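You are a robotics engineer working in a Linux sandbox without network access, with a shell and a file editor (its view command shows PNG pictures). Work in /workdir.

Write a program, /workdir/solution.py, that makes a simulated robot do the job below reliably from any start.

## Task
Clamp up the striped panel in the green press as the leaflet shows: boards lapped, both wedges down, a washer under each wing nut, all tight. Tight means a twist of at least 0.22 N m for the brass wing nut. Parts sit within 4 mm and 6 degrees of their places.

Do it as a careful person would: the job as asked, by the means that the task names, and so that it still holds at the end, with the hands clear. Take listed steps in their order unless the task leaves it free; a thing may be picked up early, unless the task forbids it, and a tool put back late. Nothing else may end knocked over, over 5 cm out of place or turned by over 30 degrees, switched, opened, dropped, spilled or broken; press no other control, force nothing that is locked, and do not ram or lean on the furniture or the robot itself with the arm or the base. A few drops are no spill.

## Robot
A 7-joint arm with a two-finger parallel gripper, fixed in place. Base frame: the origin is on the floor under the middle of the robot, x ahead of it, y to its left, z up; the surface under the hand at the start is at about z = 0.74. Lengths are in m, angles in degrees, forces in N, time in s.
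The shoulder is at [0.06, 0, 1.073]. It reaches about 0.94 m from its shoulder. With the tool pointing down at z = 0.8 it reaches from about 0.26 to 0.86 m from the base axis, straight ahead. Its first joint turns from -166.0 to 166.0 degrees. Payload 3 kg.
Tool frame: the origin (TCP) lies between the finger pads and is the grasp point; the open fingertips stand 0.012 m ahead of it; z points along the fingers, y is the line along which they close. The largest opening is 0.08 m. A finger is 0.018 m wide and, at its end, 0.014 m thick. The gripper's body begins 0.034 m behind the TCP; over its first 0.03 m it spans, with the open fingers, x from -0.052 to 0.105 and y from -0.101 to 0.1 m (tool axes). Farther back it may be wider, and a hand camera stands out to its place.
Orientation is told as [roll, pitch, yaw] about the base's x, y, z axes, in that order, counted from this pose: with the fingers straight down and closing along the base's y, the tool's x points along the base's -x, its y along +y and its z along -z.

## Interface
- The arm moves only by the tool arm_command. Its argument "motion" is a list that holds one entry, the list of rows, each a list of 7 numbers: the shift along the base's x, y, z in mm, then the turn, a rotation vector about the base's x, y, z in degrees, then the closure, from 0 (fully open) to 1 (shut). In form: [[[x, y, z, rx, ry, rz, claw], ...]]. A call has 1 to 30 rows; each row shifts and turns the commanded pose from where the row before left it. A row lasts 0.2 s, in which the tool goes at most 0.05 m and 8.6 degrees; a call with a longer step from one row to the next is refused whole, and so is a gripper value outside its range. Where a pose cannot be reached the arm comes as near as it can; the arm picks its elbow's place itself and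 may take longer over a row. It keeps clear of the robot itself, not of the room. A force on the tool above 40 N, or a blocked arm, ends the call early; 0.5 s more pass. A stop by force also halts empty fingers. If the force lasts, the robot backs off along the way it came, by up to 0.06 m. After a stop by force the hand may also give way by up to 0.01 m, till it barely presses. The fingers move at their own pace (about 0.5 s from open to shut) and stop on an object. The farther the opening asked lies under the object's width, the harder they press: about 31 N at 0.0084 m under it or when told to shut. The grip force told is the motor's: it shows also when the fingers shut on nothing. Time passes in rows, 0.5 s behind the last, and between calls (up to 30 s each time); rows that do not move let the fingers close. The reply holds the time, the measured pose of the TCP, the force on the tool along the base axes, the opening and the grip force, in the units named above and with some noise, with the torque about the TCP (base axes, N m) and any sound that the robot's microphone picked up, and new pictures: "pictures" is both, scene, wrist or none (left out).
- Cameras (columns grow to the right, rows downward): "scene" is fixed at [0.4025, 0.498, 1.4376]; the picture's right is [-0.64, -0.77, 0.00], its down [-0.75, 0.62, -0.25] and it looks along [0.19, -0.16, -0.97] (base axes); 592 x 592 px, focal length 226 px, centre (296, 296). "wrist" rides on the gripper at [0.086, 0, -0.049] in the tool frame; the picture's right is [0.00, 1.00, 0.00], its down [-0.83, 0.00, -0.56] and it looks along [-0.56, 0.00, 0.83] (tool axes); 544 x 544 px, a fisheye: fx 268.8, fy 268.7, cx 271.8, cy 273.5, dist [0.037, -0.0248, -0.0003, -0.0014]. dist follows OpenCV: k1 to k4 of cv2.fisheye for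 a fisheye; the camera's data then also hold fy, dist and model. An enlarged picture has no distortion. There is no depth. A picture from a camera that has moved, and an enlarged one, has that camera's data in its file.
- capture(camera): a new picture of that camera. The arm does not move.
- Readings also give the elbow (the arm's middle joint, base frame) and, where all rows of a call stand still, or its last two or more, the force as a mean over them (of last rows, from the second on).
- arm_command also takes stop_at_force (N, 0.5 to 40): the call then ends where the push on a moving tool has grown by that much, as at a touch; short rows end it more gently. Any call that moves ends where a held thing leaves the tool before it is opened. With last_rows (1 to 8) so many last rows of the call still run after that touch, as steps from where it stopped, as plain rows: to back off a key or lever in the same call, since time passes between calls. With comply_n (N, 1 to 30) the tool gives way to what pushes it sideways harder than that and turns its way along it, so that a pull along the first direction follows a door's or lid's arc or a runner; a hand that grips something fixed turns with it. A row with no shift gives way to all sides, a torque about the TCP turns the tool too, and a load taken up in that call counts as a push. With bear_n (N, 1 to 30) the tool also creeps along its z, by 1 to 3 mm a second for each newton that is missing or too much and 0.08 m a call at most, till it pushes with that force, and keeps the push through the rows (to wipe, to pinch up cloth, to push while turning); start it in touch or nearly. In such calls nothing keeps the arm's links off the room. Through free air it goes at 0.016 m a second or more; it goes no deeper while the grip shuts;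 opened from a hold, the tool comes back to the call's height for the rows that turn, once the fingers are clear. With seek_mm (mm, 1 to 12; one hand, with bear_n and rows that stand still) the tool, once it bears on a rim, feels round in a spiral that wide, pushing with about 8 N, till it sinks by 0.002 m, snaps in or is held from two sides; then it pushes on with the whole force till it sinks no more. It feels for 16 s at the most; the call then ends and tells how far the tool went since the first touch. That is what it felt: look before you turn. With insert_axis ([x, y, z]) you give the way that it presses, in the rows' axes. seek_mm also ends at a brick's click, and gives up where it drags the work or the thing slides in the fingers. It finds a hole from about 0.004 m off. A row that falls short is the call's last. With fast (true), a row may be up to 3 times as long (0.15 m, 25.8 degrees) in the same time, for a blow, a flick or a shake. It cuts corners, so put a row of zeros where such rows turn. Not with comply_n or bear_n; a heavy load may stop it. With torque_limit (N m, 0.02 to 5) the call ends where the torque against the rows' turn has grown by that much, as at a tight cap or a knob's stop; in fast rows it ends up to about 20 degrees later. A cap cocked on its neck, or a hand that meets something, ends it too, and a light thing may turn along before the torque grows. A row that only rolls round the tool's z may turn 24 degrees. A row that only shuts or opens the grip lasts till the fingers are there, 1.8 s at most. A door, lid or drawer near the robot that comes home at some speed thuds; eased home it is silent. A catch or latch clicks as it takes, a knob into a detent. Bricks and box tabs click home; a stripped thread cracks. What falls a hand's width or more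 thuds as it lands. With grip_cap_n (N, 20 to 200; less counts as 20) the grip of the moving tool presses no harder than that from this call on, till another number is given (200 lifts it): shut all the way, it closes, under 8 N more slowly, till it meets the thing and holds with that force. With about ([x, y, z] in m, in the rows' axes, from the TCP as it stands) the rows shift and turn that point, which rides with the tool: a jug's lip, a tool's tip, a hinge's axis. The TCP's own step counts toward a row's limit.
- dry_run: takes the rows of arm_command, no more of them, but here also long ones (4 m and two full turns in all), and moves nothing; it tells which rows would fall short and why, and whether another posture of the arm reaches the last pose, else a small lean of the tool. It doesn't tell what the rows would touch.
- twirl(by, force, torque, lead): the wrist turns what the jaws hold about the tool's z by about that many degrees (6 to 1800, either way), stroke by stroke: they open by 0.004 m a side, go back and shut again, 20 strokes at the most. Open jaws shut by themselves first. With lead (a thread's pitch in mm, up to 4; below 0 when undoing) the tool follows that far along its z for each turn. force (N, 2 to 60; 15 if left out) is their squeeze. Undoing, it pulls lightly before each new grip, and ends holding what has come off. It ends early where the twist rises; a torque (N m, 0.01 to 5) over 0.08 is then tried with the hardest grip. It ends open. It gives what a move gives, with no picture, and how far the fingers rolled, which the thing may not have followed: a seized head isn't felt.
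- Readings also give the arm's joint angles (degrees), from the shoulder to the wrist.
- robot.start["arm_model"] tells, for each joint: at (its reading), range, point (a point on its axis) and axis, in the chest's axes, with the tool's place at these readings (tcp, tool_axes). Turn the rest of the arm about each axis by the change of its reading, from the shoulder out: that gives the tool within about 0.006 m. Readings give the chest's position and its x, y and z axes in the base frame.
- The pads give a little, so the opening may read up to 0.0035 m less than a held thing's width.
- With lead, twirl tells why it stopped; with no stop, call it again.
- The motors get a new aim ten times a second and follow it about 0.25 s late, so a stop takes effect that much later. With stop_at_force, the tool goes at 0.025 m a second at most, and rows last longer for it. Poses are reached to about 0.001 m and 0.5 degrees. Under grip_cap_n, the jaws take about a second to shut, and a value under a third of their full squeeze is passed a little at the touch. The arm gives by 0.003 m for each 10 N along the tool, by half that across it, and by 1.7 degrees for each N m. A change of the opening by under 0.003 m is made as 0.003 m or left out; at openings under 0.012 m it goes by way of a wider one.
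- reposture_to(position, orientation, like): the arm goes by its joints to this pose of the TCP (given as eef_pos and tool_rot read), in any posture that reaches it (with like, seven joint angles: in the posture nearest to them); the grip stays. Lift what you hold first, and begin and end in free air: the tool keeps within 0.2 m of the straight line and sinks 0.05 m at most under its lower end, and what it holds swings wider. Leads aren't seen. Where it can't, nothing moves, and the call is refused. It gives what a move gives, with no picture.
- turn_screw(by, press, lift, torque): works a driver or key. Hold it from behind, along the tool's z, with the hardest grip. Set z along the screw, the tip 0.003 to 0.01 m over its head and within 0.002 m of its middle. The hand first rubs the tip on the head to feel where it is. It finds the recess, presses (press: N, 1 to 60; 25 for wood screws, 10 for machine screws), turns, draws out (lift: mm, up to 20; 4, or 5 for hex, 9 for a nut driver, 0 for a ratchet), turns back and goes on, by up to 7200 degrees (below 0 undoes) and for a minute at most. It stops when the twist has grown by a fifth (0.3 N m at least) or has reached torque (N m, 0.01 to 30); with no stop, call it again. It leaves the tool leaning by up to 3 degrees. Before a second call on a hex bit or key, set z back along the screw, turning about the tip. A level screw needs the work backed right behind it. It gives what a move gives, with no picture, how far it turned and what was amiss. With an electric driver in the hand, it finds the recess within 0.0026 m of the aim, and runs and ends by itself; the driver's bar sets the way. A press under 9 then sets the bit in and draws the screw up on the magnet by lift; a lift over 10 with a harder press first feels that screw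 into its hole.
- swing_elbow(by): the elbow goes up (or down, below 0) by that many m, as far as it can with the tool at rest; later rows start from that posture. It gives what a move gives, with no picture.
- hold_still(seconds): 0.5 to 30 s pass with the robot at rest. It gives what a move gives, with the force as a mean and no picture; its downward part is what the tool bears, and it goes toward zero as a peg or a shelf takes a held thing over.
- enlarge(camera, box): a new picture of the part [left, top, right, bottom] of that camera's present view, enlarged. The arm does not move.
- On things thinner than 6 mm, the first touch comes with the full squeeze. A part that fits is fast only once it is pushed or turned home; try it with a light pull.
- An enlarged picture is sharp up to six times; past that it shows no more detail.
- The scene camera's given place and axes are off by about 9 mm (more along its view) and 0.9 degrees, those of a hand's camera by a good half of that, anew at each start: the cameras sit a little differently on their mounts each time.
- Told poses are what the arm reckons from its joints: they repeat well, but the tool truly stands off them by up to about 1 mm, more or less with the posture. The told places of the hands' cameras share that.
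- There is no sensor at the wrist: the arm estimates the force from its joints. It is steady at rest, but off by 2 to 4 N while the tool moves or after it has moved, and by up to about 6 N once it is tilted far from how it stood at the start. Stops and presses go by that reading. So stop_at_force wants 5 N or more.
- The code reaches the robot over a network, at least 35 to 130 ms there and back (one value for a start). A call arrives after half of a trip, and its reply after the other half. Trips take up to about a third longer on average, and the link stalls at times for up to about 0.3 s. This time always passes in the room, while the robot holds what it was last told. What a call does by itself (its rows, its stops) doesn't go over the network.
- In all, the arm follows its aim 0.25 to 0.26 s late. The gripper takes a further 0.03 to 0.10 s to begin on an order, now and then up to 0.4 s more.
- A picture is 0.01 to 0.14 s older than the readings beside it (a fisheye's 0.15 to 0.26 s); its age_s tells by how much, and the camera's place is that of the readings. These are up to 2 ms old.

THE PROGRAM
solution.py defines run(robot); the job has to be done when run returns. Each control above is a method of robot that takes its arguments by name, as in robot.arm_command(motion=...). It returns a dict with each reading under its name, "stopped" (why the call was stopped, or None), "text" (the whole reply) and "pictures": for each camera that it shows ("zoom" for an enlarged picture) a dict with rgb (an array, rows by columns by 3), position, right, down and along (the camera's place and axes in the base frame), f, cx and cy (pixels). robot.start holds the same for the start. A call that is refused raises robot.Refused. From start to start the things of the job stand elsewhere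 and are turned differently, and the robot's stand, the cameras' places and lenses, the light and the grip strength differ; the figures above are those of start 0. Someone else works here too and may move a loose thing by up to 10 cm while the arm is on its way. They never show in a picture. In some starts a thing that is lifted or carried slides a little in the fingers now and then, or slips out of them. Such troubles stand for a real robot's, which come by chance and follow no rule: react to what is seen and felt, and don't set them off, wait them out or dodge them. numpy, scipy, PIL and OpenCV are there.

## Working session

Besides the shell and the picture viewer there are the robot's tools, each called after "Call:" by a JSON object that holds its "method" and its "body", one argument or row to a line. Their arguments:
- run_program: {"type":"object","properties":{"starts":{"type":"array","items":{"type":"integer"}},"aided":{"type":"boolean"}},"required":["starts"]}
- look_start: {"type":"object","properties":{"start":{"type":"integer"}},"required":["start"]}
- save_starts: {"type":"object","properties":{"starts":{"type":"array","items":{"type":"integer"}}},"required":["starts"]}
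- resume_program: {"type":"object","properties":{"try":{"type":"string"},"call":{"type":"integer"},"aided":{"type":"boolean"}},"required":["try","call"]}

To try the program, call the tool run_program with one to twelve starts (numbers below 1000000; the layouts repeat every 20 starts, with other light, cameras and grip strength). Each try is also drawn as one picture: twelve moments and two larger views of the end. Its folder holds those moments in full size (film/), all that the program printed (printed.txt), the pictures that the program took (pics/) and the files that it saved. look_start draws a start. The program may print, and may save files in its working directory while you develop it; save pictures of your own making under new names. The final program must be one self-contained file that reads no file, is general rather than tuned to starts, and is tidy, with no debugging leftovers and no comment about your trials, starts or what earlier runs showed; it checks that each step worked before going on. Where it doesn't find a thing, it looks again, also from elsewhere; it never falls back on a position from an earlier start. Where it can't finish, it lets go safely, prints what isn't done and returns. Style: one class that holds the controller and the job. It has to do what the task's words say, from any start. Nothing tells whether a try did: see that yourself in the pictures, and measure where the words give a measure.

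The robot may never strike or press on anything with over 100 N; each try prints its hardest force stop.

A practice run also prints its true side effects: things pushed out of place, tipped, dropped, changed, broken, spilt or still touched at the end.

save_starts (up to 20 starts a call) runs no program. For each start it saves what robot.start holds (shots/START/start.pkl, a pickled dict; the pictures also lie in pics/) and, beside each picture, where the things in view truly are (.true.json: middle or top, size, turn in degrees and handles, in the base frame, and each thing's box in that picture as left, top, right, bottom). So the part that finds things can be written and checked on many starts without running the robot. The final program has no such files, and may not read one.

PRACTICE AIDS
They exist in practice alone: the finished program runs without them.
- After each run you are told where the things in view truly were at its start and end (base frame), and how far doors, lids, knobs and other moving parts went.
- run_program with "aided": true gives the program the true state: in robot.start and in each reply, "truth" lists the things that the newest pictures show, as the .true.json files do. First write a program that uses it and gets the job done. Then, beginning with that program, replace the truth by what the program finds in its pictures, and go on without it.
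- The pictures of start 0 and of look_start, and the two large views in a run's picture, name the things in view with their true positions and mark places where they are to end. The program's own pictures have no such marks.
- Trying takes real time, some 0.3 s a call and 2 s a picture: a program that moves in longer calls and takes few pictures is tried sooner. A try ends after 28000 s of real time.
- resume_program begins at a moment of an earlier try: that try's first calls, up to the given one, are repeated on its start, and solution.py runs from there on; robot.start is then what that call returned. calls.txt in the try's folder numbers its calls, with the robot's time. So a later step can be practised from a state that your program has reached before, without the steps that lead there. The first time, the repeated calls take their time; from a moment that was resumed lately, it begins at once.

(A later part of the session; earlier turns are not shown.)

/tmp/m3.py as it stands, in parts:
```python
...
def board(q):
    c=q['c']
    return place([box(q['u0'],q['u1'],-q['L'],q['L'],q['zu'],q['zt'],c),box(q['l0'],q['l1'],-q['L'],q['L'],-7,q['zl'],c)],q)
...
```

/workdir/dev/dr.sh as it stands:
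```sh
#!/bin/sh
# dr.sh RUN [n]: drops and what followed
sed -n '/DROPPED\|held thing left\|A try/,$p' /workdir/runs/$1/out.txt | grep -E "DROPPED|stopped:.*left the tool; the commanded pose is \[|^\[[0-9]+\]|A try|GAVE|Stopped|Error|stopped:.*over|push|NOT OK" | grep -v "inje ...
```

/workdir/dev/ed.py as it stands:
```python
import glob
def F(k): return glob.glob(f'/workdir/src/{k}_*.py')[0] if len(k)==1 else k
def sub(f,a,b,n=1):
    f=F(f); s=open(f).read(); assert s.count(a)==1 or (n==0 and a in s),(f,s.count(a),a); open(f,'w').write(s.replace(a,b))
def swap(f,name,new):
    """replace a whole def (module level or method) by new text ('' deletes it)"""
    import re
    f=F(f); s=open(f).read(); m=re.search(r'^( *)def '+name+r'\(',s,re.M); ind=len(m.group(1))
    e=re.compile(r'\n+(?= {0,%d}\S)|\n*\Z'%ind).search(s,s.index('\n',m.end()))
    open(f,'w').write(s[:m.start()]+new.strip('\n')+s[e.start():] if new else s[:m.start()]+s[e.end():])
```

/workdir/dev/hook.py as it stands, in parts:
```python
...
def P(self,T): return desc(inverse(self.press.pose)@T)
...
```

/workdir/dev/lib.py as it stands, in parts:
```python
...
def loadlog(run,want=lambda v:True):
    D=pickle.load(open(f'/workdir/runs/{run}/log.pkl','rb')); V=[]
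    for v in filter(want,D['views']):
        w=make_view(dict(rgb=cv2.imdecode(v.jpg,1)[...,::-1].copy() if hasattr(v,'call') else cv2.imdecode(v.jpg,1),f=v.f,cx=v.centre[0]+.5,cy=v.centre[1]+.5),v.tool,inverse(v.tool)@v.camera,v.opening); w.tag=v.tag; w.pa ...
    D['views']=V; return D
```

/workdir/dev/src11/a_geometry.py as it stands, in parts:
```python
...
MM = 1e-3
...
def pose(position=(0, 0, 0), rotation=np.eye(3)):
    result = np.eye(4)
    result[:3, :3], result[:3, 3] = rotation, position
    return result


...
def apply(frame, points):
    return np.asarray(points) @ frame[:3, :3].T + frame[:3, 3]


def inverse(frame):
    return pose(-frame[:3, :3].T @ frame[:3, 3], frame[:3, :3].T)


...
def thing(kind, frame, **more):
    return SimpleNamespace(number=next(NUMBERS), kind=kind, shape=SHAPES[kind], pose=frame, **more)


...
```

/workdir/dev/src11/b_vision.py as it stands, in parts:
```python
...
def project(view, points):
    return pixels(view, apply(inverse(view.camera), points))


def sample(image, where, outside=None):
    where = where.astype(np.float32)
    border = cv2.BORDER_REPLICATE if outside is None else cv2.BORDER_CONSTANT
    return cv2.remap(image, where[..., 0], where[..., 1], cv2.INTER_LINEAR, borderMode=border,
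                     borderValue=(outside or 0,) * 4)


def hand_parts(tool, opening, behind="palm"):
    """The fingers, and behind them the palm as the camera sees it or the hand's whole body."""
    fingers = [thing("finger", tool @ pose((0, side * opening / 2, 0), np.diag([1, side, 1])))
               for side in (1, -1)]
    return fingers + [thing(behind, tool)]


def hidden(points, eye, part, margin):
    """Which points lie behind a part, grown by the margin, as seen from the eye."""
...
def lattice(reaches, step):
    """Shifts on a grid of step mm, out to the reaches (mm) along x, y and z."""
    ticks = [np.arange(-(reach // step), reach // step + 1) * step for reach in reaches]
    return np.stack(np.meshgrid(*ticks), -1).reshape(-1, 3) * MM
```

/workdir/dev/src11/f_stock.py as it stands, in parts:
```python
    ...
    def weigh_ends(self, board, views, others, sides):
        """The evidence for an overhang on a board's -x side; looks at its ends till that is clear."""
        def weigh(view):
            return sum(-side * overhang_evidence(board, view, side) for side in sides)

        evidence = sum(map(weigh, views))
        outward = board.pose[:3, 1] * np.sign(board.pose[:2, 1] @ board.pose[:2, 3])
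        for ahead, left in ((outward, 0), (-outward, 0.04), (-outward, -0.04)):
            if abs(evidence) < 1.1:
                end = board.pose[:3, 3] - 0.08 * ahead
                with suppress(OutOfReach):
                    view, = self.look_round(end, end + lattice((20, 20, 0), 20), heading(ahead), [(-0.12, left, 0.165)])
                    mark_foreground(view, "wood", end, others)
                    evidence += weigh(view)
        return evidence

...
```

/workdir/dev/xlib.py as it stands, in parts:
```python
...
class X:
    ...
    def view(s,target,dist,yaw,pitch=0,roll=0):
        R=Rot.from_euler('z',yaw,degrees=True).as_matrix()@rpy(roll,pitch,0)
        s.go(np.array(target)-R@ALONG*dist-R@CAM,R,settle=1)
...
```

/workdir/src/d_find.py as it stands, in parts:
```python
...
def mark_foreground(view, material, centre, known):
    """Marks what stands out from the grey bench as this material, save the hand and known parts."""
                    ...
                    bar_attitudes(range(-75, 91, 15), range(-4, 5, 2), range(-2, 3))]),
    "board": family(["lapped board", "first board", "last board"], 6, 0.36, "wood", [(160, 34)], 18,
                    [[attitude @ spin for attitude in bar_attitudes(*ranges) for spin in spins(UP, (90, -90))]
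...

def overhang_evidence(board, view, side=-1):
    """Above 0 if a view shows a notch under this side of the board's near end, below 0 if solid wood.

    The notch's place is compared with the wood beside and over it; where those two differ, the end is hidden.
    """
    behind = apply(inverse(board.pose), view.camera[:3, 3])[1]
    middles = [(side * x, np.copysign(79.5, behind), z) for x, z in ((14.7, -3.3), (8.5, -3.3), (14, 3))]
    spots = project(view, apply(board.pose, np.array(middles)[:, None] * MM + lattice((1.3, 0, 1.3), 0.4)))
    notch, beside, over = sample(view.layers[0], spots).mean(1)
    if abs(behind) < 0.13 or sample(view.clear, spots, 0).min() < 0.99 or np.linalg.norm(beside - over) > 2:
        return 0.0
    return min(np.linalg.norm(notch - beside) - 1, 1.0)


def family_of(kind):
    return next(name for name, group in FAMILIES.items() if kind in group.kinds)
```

View /tmp/a.png

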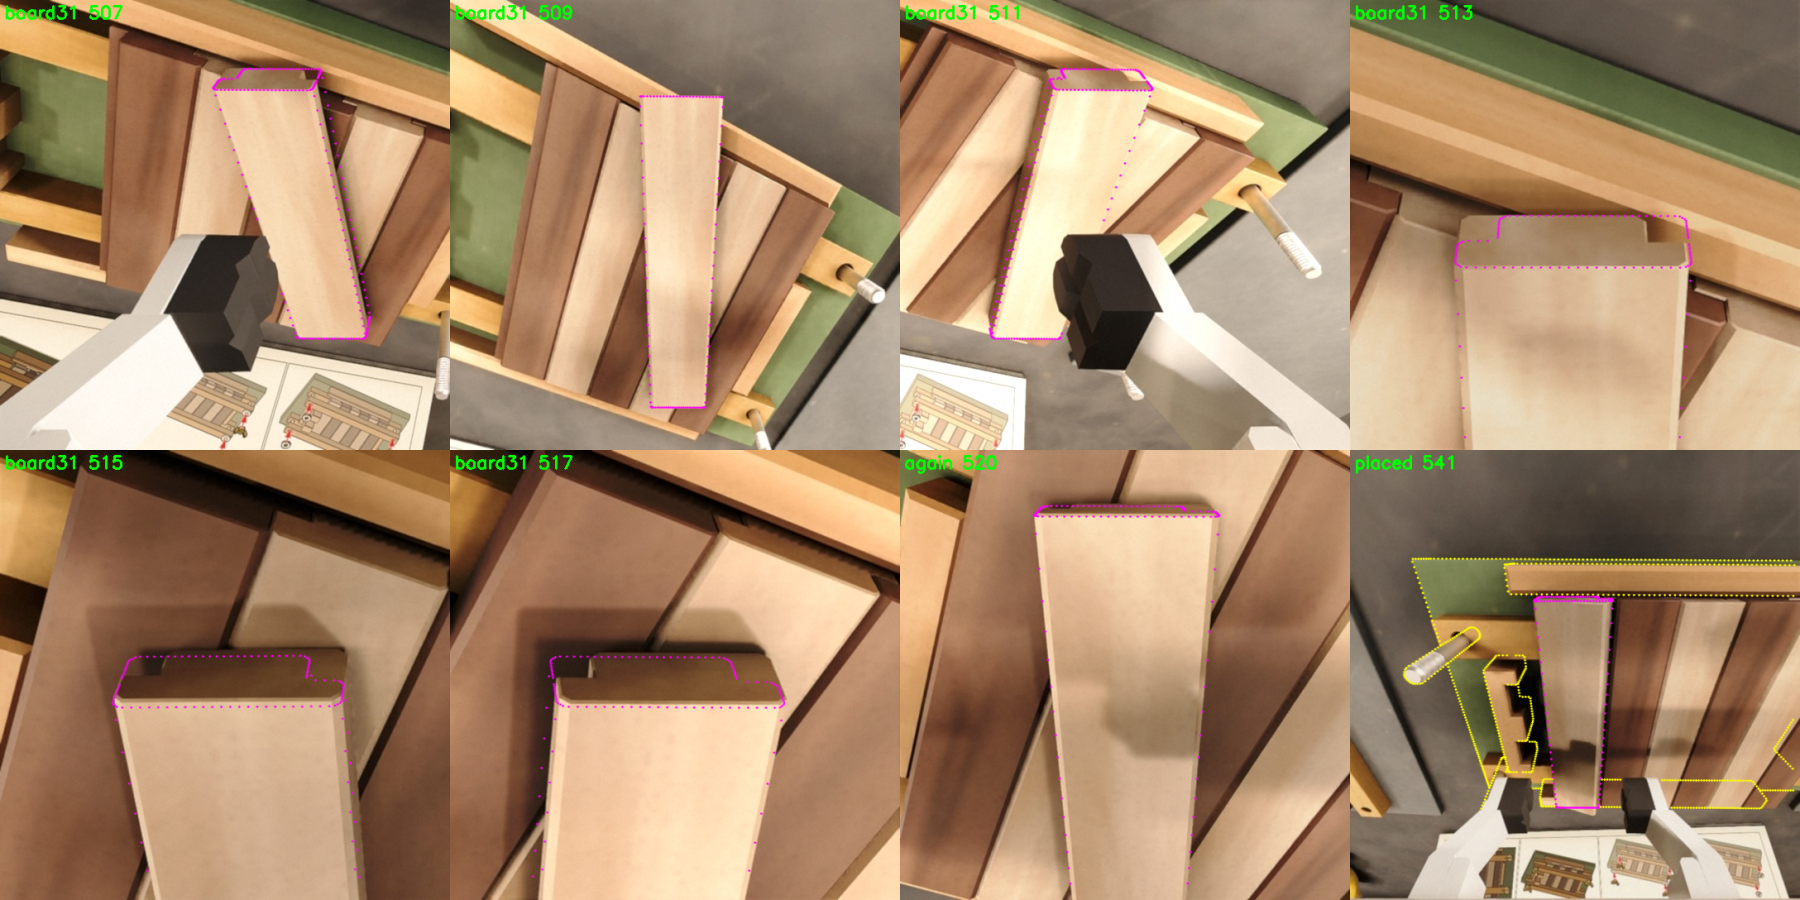

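```bash
cd /workdir && python3 - <<'E'
exec(open('/workdir/dev/ed.py').read())
swap('d','overhang_evidence','''
def overhang_evidence(board, view, others, side):
    """Above 0 if a view shows a notch under this side of the board's near end, below 0 if solid wood.

    The notch's place is compared with the wood beside and over it; where those two differ, the end is hidden.
    """
    behind = apply(inverse(board.pose), view.camera[:3, 3])[1]
    middles = [(side * x, np.copysign(79.5, behind), z) for x, z in ((14.7, -3.3), (8.5, -3.3), (14, 3))]
    spots = apply(board.pose, np.array(middles)[:, None] * MM + lattice((1.3, 0, 1.3), 0.4))
    notch, beside, over = sample(view.layers[0], project(view, spots), np.nan).mean(1)
    covered = any(hidden(np.vstack(spots), view.camera[:3, 3], other, MM).any()
                  for other in hand_parts(view.tool, view.opening) + others)
    if abs(behind) < 0.13 or covered or np.isnan([notch, beside, over]).any() or np.linalg.norm(beside - over) > 2:
        return 0.0
    return min(np.linalg.norm(notch - beside) - 1, 1.0)
''')
sub('f','overhang_evidence(board, view, side)','overhang_evidence(board, view, others, side)')
sub('f','''                    mark_foreground(view, "wood", end, others)
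''','')
E
cat dev/ident.py; cat dev/hook.py | head -120
```

```text
# ident.py families maxcall run...   re-runs identify() on the logged examines and compares with the start's truth
exec(open('/workdir/dev/lib.py').read())
cv2.setNumThreads(1)
from multiprocessing import Pool
import os
fam=sys.argv[1].split(','); maxcall=int(sys.argv[2])
_fit=fit; FITS=[]
def fit(part,*a,**k): FITS.append(part); del FITS[:-20]; return _fit(part,*a,**k)
def one(run):
    D=loadlog(run,lambda v:v.tag.rstrip('0123456789') in fam and getattr(v,'call',0)<=maxcall); T=truth(int(run.split('start')[1])); out=[]
    for n in D['notes']:
        V=[v for v in D['views'] if v.tag==n['tag']]
        if not V: continue
        g=FAMILIES[n['name']]; others=[thing(*o) for o in n['others']]; t=time.process_time()
        for v in V[:3]: mark_foreground(v,g.material,n['rough'][:3,3],others)
        p=identify(g,n['rough'],n['levels'],V[:3],others); s0=p.support
        m=''
        if len(V)>3: p=board_by_its_end(p,is_walnut(p,V[:3]),V[:3],V[3],others); m=np.sort([x.merit for x in FITS[-8::2]]); m='margin %.2f '%(m[-1]-m[-2])
        c=[q for q in T if q.kind in g.kinds and distance(q,SimpleNamespace(pose=n['rough']))<.025]
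        tilt=angle_between(p.pose[:3,2],UP)
        line=f"{run[:3]}/{run.split('start')[1]:>2} {n['tag']:9} sup {s0:.2f} {p.support:.2f} tilt {tilt:5.1f} low {(lowest(p)-BENCH_Z)*1e3:5.1f} cpu {time.process_time()-t:.1f} {m}"
        if c:
            q=c[0]; e=(p.pose-q.pose)[:3,3]*1e3; dy=wrapped(heading(p.pose[:3,0])-heading(q.pose[:3,0]),90)
            bad=np.abs(e).max()>2.2 or (abs(tilt-q.tilt)>2 and q.kind!='wedge') or p.kind!=q.kind or ('board' in q.kind and getattr(p,'walnut',None)!=('walnut' in q.name))
            line+=f"TRUE err {e.round(1)} yaw {dy:.1f} truetilt {q.tilt:.1f} {'BAD '+p.kind+'/'+q.name if bad else ''}"
        else: line+='at '+str((apply(inverse(D['press']),p.pose[:3,3])*1e3).round())
        out.append(line)
    return out
with Pool(2) as P:
    for o in P.imap(one,[os.path.basename(r) for a in sys.argv[3:] for r in sorted(glob.glob('/workdir/runs/'+a))]): print('\n'.join(o))


import pickle as _pk, time as _tm, os as _os, traceback as _tb
cv2.setNumThreads(1); import warnings; warnings.filterwarnings('ignore','Gimbal')
np.set_printoptions(precision=2,suppress=True,linewidth=170)
LIMIT=[8000]; LOG=[]; NOTES=[]; CALLS=[0]; KEYS={'stopped','text','time_s','eef_pos','tool_rot','force','ft_torque','gripper_width','gripper_force','joint angles','elbow','chest position','chest axes','pictures'}
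def desc(T): return f"{T[:3,3]*1e3} {Rotation.from_matrix(T[:3,:3]).as_euler('xyz',degrees=True).round(1)}"
class Counting:
    def __init__(s,r): s._r=r
    def __getattr__(s,n):
        a=getattr(s._r,n)
        if n in('start','Refused'): return a
        def f(**k):
            if _tm.time()-T0>LIMIT[0]: raise RuntimeError('watchdog')
            CALLS[0]+=1; r=a(**k)
            if r.get('stopped'): print('   [%d] %s stopped: %s'%(CALLS[0],n,r['stopped'][:70]),r.get('eef_pos'),r.get('force'),r.get('ft_torque'),r.get('gripper_width'))
            X={k:r[k] for k in set(r)-KEYS if not any(w in k for w in('mean force','hardest press','stops so far','joints allow','times; it has','taken','stopped in row'))}
            if X: print('   [%d] extra:'%CALLS[0],str(X)[:230])
            return r
        return f
def _wrap(name,after=None,before=None):
    old=getattr(PanelClamper,name)
    def f(self,*a,**k):
        t=_tm.process_time(); b=before(self,*a,**k) if before else None
        r=old(self,*a,**k)
        try: after and after(self,r,b,_tm.process_time()-t,*a,**k)
        except Exception as e: print('hook',name,repr(e))
        return r
    setattr(PanelClamper,name,f)
def _lk(self,v,b,t,*a,**k):
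    LOG.append(SimpleNamespace(**{k:x for k,x in vars(v).items() if k in('f','centre','tool','camera','opening')},jpg=cv2.imencode('.jpg',v.rgb[...,::-1],[1,94])[1],tag=getattr(self,'tag',''),call=CALLS[0],parts=[]))
_wrap('look',_lk)
def _mark(*parts): LOG[-1].parts+=[(p.kind,p.pose.copy()) for p in parts]
def _tag(t):
    def f(self,*a,**k): self.tag=t if isinstance(t,str) else t(self,*a,**k)
    return f
def P(self,T): return desc(inverse(self.press.pose)@T)
_N={}
_identify=identify
def identify(group,rough,levels,views,others):
    p=_identify(group,rough,levels,views,others); _N.clear(); _N.update(rough=rough,levels=levels,others=[(o.kind,o.pose) for o in others],part=p); return p
_fit=fit; FITS=[]
def fit(part,*a,**k):
    r=_fit(part,*a,**k); FITS.append(part); del FITS[:-20]; return r
def _ex(self,r,b,t,name,rough,*a):
    n=dict(_N); p=n.pop('part'); p=r or p; p.walnut=getattr(p,'walnut',False); NOTES.append(dict(n,name=name,tag=self.tag,kind=p.kind,pose=p.pose,support=p.support,walnut=p.walnut))
    print(f'[{CALLS[0]}]',self.tag,p.kind,'W' if p.walnut else '',P(self,p.pose),'sup %.2f'%p.support,np.array([x.merit for x in FITS[-8::2]]) if hasattr(p,'merit') else '','cpu %.1f'%t,'' if r else 'REJECTED')
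_wrap('examine',_ex,_tag(lambda s,name,*a:f'{name}{len(NOTES)}'))
_wrap('seek_stray',None,_tag(lambda s,*a:f'stray{CALLS[0]}'))
_strays=strays; STRAYS=[]
def strays(g,c,V,K):
    t=_tm.process_time(); r=_strays(g,c,V,K); STRAYS.append(dict(kind=g.kinds[0],centre=c,call=CALLS[0],known=[(k.kind,k.pose.copy()) for k in K])); print(f'[{CALLS[0]}] strays',g.kinds[0],len(r),'cpu %.0f'%(_tm.process_time()-t)); return r
_wrap('survey',None,_tag(lambda s,*a:f'survey{CALLS[0]}'))
_wrap('find_press',lambda s,*a:print('press',desc(s.press.pose),'%.2f'%s.press.support),_tag('press'))
_wrap('find_press_again',None,_tag('press2'))
_wrap('locate_leaflet',lambda s,*a:print('leaflet',[(P(s,f.pose),round(f.support,2)) for f in s.furniture[3:]]),_tag('leaflet'))
def _sa(self,r,b,t,part): _mark(part); print(f'  [{CALLS[0]}] again',(part.pose-b)[:3,3]*1e3,'rot %.1f'%np.degrees(Rotation.from_matrix(part.pose[:3,:3]@b[:3,:3].T).magnitude()),'sup %.2f'%part.support)
def _sab(self,part): self.tag='again'; return part.pose.copy()
_wrap('see_again',_sa,_sab)
def _ih(self,r,b,t):
    p=self.held; _mark(p); LOG[-1].expected=b; self.tag='hover'; d=p.in_hand@p.grip.pose; print(f'  [{CALLS[0]}] in hand',d[:3,3]*1e3,Rotation.from_matrix(d[:3,:3]).as_rotvec(degrees=True),'sup',np.array([x.support for x in FITS[-6:]]),'open %.1f'%(self.opening*1e3),'SLID' if p.taken_as is not b else '')
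def _ihb(s): s.tag='hand'; return s.held.taken_as
_wrap('hover',None,_tag('hover'))
_wrap('see_in_hand',_ih,_ihb)
def _dr(self,r,b,t,view,*a,**k):
    q=view.tool[:3,3]; LOG[-1].parts.append(('press',self.press.pose)); print('     press moved',(apply(inverse(b),q)-apply(inverse(self.press.pose),q))[:2]*1e3,'sup %.2f'%FITS[-1].support)
_wrap('follow_press',_dr,lambda s,*a,**k:s.press.pose.copy())
def _sp(self,r,b,t,part,goal,*a,**k): _mark(part); print(f'  [{CALLS[0]}] placed',part.kind,P(self,part.pose),'sup %.2f'%part.support,'' if r else 'NOT OK')
_wrap('see_placed',_sp,_tag('placed'))
def _pl(self,r,b,t,part,*a,**k): print('  plan',part.kind,P(self,part.pose),'none' if r is None else f'grip {desc(r.grip.pose)} slack {r.slack*1e3:.1f} drop {r.drop*1e3:.1f} risk {r.risk:.1f} cost {r.cost:.1f} to {P(self,r.goal)}','cpu %.1f'%t)
_wrap('plan',_pl)
_wrap('plan_push',lambda s,r,b,t,p: print('  push',p.kind,P(s,p.pose),'none' if r is None else f'to {P(s,r.goal)} from {P(s,r.start)}','cpu %.1f'%t))
_now=nut_over_washer
def nut_over_washer(nut,level,view):
    a,w=_now(nut,level,view)
    if LOG: _mark(a,w); print(f'    [{CALLS[0]}] nut gap %.2f'%(((a.pose-w.pose)[2,3]-NUT_OVER_WASHER)*1e3),'yaw off %.0f'%wrapped(heading(a.pose[:3,0])-heading(nut.pose[:3,0]),180),'sup %.2f %.2f'%(a.support,w.support),'off',view.tool[:2,:2].T@(a.pose-nut.pose)[:2,3]*1e3,'tool off',view.tool[:2,:2].T@(view.tool-nut.pose)[:2,3]*1e3)
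    return a,w
_wrap('see_nut',None,_tag('nut'))
def _st(t): return lambda s,r,*a,**k: print(f'    [{CALLS[0]}] {t}',r if isinstance(r,(bool,np.bool_)) else '',P(s,s.tool),np.array(s.reading['force']),'Tz %.2f'%s.reading['ft_torque'][2],'open %.1f'%(s.opening*1e3))
for _n in('insert','close_panel'): _wrap(_n,_st(_n))
_wrap('stroke',lambda s,r,b,t,nut,deg,tq,**k: (k or r[1]) and print(f'    [{CALLS[0]}] stroke {r[0]:.0f} {r[1]} limit {tq} Tz open',s.reading['ft_torque'][2]))
_wrap('press_wedge',lambda s,r,b,t,w: print('  wedge',r,desc(w.seat)))
_wrap('persist',lambda s,r,b,t,what,*a,**k: checkpoint(s,what))
_wrap('get_ready',lambda s,r,*a,**k: checkpoint(s,'stock '+str({n:s.missing(n) for n in FAMILIES if s.missing(n)})))
def _slim(x):
    if isinstance(x,list): return [_slim(y) for y in x]
    if isinstance(x,SimpleNamespace) and hasattr(x,'kind'): return SimpleNamespace(**{k:v for k,v in vars(x).items() if k not in('shape','rivals')})
    return x
def _fat(x):
    if isinstance(x,list): return [_fat(y) for y in x]
    if isinstance(x,SimpleNamespace) and hasattr(x,'kind'): x.shape=SHAPES[x.kind]; x.number=next(NUMBERS)
    return x
T0=_tm.time()
def checkpoint(s,name=''):
    d={k:_slim(v) for k,v in vars(s).items() if k not in('robot','reading') and not callable(v)}; d['lens']={k:v for k,v in s.lens.items() if k!='rgb'}
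    d['reading']={k:v for k,v in s.reading.items() if k!='pictures'}
    _pk.dump(d,open(f'ck_{CALLS[0]}.pkl','wb')); print(f'== call {CALLS[0]} t={s.reading["time_s"]:.0f} cpu={_tm.process_time():.0f} real={_tm.time()-T0:.0f}',name)
def restore(robot,run,call,at=None):
    s=PanelClamper.__new__(PanelClamper)
    for k,v in _pk.load(open(f'/workdir/runs/{run}/ck_{call}.pkl','rb')).items(): setattr(s,k,_fat(v))
    s.robot=Counting(robot); CALLS[0]=at or call
    if 'eef_pos' in robot.start: s.reading=robot.start
    return s
def save(s=None,**more):
    if s is not None and s.press: more.update(press=s.press.pose,mount=s.mount,furniture=[(f.kind,f.pose) for f in s.furniture])
    _pk.dump(dict(views=LOG,notes=NOTES,strays=STRAYS,**more),open('log.pkl','wb'))
def quietly(s,job):
    import contextlib
    with open('out.txt','w',buffering=1) as out, contextlib.redirect_stdout(out):
        try: job()
        except Exception: print(_tb.format_exc().strip())
        finally: checkpoint(s,'end'); save(s)
    L=open('out.txt').read().splitlines(); print('failed tries',sum(l.startswith('A try') for l in L),'|',L[-2][:150],'|',L[-1])
```

```bash
cd /workdir && cat > dev/ends.py <<'E'
exec(open('/workdir/dev/lib.py').read())
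cv2.setNumThreads(1)
from multiprocessing import Pool
import os,re
src=open('/workdir/dev/src11/d_find.py').read(); exec(src[src.index('def overhang_evidence'):src.index('def family_of')].replace('def overhang_evidence','def old_evidence'))
def one(run):
    D=loadlog(run,lambda v:v.tag.startswith('board')); out=[]
    for n in D['notes']:
        V=[v for v in D['views'] if v.tag==n['tag']]
        if not V or n['support']<.3 or not (n['kind']=='last board' or n['walnut']): continue
        others=[thing(*o) for o in n['others']]; b=thing('lapped board',n['pose']); sides=[-1,1] if n['kind']=='last board' else [-1]
        for v in V: mark_foreground(v,'wood',b.pose[:3,3],others)
        o=[sum(-s*old_evidence(b,v,s) for s in sides) for v in V]; w=[sum(-s*overhang_evidence(b,v,others,s) for s in sides) for v in V]
        out.append((np.abs(np.subtract(o,w)).max()>.2,f"{run} {n['tag']} {n['kind']} {np.array(o)} {np.array(w)}"))
    return out
with Pool(2) as P:
    R=sum(P.map(one,[os.path.basename(r) for a in sys.argv[1:] for r in sorted(glob.glob('/workdir/runs/'+a))]),[])
print(len(R)); print('\n'.join(l for d,l in R if d))
E
python3 dev/ends.py '037_*' '039_*' '041_*'
```

```text
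234
041_start0 board31 last board [0. 0. 0. 0. 0. 0.] [-1.06  0.   -0.9  -0.94 -1.06 -1.59]
041_start10 board30 first board [0. 0. 0. 0. 0. 0.] [-0.75  0.   -0.54 -0.69 -0.9  -0.94]
041_start14 board23 first board [0. 0. 0. 0. 0. 0.] [-0.83  0.   -0.79 -0.85  0.    0.  ]
041_start2 board26 first board [0. 0. 0. 0. 0. 0.] [-0.68  0.   -0.55 -0.6  -0.74 -0.74]
041_start9 board22 first board [0. 0. 0. 0. 0. 0.] [-0.87  0.   -0.8  -0.96  0.    0.  ]
```

```bash
cd /workdir && for k in 10 11; do echo == $k; sh dev/dr.sh 041_start$k 400 | tail -32 | cut -c1-150; done; tail -5 runs/041_start11/out.txt | cut -c1-250
```

```text
== 10
[976] wedge68 wedge [433 -15 16] [ 44 -10 -162] s16 REJECTED
[982] wedge69 wedge [414 86 6] [-52 -26 28] s13 REJECTED
[988] wedge70 wedge [420 50 1] [ 93 -27 173] s20 REJECTED
[994] strays wedge 20 
[1000] wedge71 wedge [ 93 -43 34] [-87 -49 176] s69 
FAIL the fingers did not get round the wedge.
[1016] wedge72 wedge [ 94 -42 34] [-87 -49 176] s69 
 push wedge [ 94 -42 34] [-87 -49 176] none 
FAIL the fingers did not get round the wedge.
[1032] wedge73 wedge [ 93 -42 34] [-87 -49 176] s68 
 push wedge [ 93 -42 34] [-87 -49 176] none 
FAIL the fingers did not get round the wedge.
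[1048] wedge74 wedge [ 94 -43 34] [-87 -49 177 ] s68 
 push wedge [ 94 -43 34] [-87 -49 177 ] none 
FAIL the fingers did not get round the wedge.
[1064] wedge75 wedge [ 93 -42 34 ] [-87 -49 177] s67 
 push wedge [ 93 -42 34 ] [-87 -49 177] none 
FAIL the fingers did not get round the wedge.
[1080] wedge76 wedge [ 93 -42 34] [-87 -49 177] s68 
 push wedge [ 93 -42 34] [-87 -49 177] none 
FAIL the fingers did not get round the wedge.
[1096] wedge77 wedge [ 93 -42 34] [-87 -49 177] s68 
 push wedge [ 93 -42 34] [-87 -49 177] none 
FAIL the fingers did not get round the wedge.
[1112] wedge78 wedge [ 93 -42 34] [-87 -49 177] s67 
FAIL the fingers did not get round the wedge.
[1130] wedge79 wedge [ 93 -42 34] [-87 -49 177] s67 
FAIL the fingers did not get round the wedge.
[1146] wedge80 wedge [ 94 -43 34] [-87 -49 177] s71 
FAIL the fingers did not get round the wedge.
GAVE UP wedge
Stopped because every try with the wedge failed Not done: the wedges, the upper cauls.
== 11
[678] washer30 washer [416 111 -1] [ 0 0 82] s94 
 [686] DROPPED washer row 16 [152 56 107] [-179 0 -82]
[698] washer31 washer [150 47 58] [59 0 86] s11 REJECTED
[704] strays washer 3 
[710] washer32 washer [180 56 -17] [-0 0 81] s85 
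 [743] arm_command stopped: stopped in row 15: the held thing left the tool; the commanded pose is [0.4315, 0.
 [743] DROPPED washer row 21 [235 -37 106] [-179 0 -39]
[769] washer33 washer [257 -35 -9] [ 0 -0 120] s90 
FAIL the fingers did not get round the washer.
[826] washer34 washer [257 -35 -10] [ 0 0 81] s90 
 [834] DROPPED washer row 15 [-132 56 107] [179 0 -90 ]
[846] washer35 washer [-134 55 45] [ -1 0 118] s14 REJECTED
[852] strays washer 3 
[858] washer36 washer [-183 26 -17 ] [-0 0 80] s88 
 [866] DROPPED washer row 5 [-264 -55 106] [179 -25 -13 ]
[894] strays washer 4 
[900] washer37 washer [-195 -18 -17] [ 0 0 81] s86 
[920] washer38 washer [-319 -112 -9 ] [-0 0 52] s85 
 [953] DROPPED washer row 20 [275 76 43] [-179 15 -93]
[981] washer39 washer [275 73 -9] [ 0 -0 -155] s86 
 [1036] arm_command stopped: stopped in row 13: the held thing left the tool; the commanded pose is [0.3934, 0
 [1036] DROPPED nut row 13 [172 -66 109] [179 -0 41]
[1060] nut40 nut [215 -76 -5] [ -0 -0 -124] s75 
 [1094] DROPPED nut row 16 [ 436 -154 112 ] [-179 0 -38]
[1122] nut41 nut [ 479 -134 -2] [-179 -0 59] s82 
[1144] nut42 nut [304 72 -6] [ -0 -0 176] s74 
 [1152] DROPPED nut row 8 [118 65 108] [179 0 20]
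[1164] nut43 nut [119 73 87 ] [136 1 1] s14 REJECTED
[1170] strays nut 17 
[1176] nut44 nut [174 65 -13] [ 0 0 106] s75 
[1198] nut45 nut [273 74 -6 ] [ 0 0 15] s79 
Stopped because row 1 steps farther than a row can; nothing moved Not done: the wing nuts.
     press moved [ 0.02 -0.38] sup 0.68
  [1223] in hand [-6.   -0.22 13.74] [ 3.13 16.46 22.5 ] sup [0.77 0.73 0.49 0.54 0.43 0.68] open 4.0 
    [1225] insert  [-134.41   65.25   85.58] [-179.7   16.9  105.2] [-2.5 -1.6  3.7] Tz -0.10 open 4.0
Stopped because row 1 steps farther than a row can; nothing moved. Not done: the wing nuts.
== call 1230 t=1843 cpu=180 real=3981 end
```

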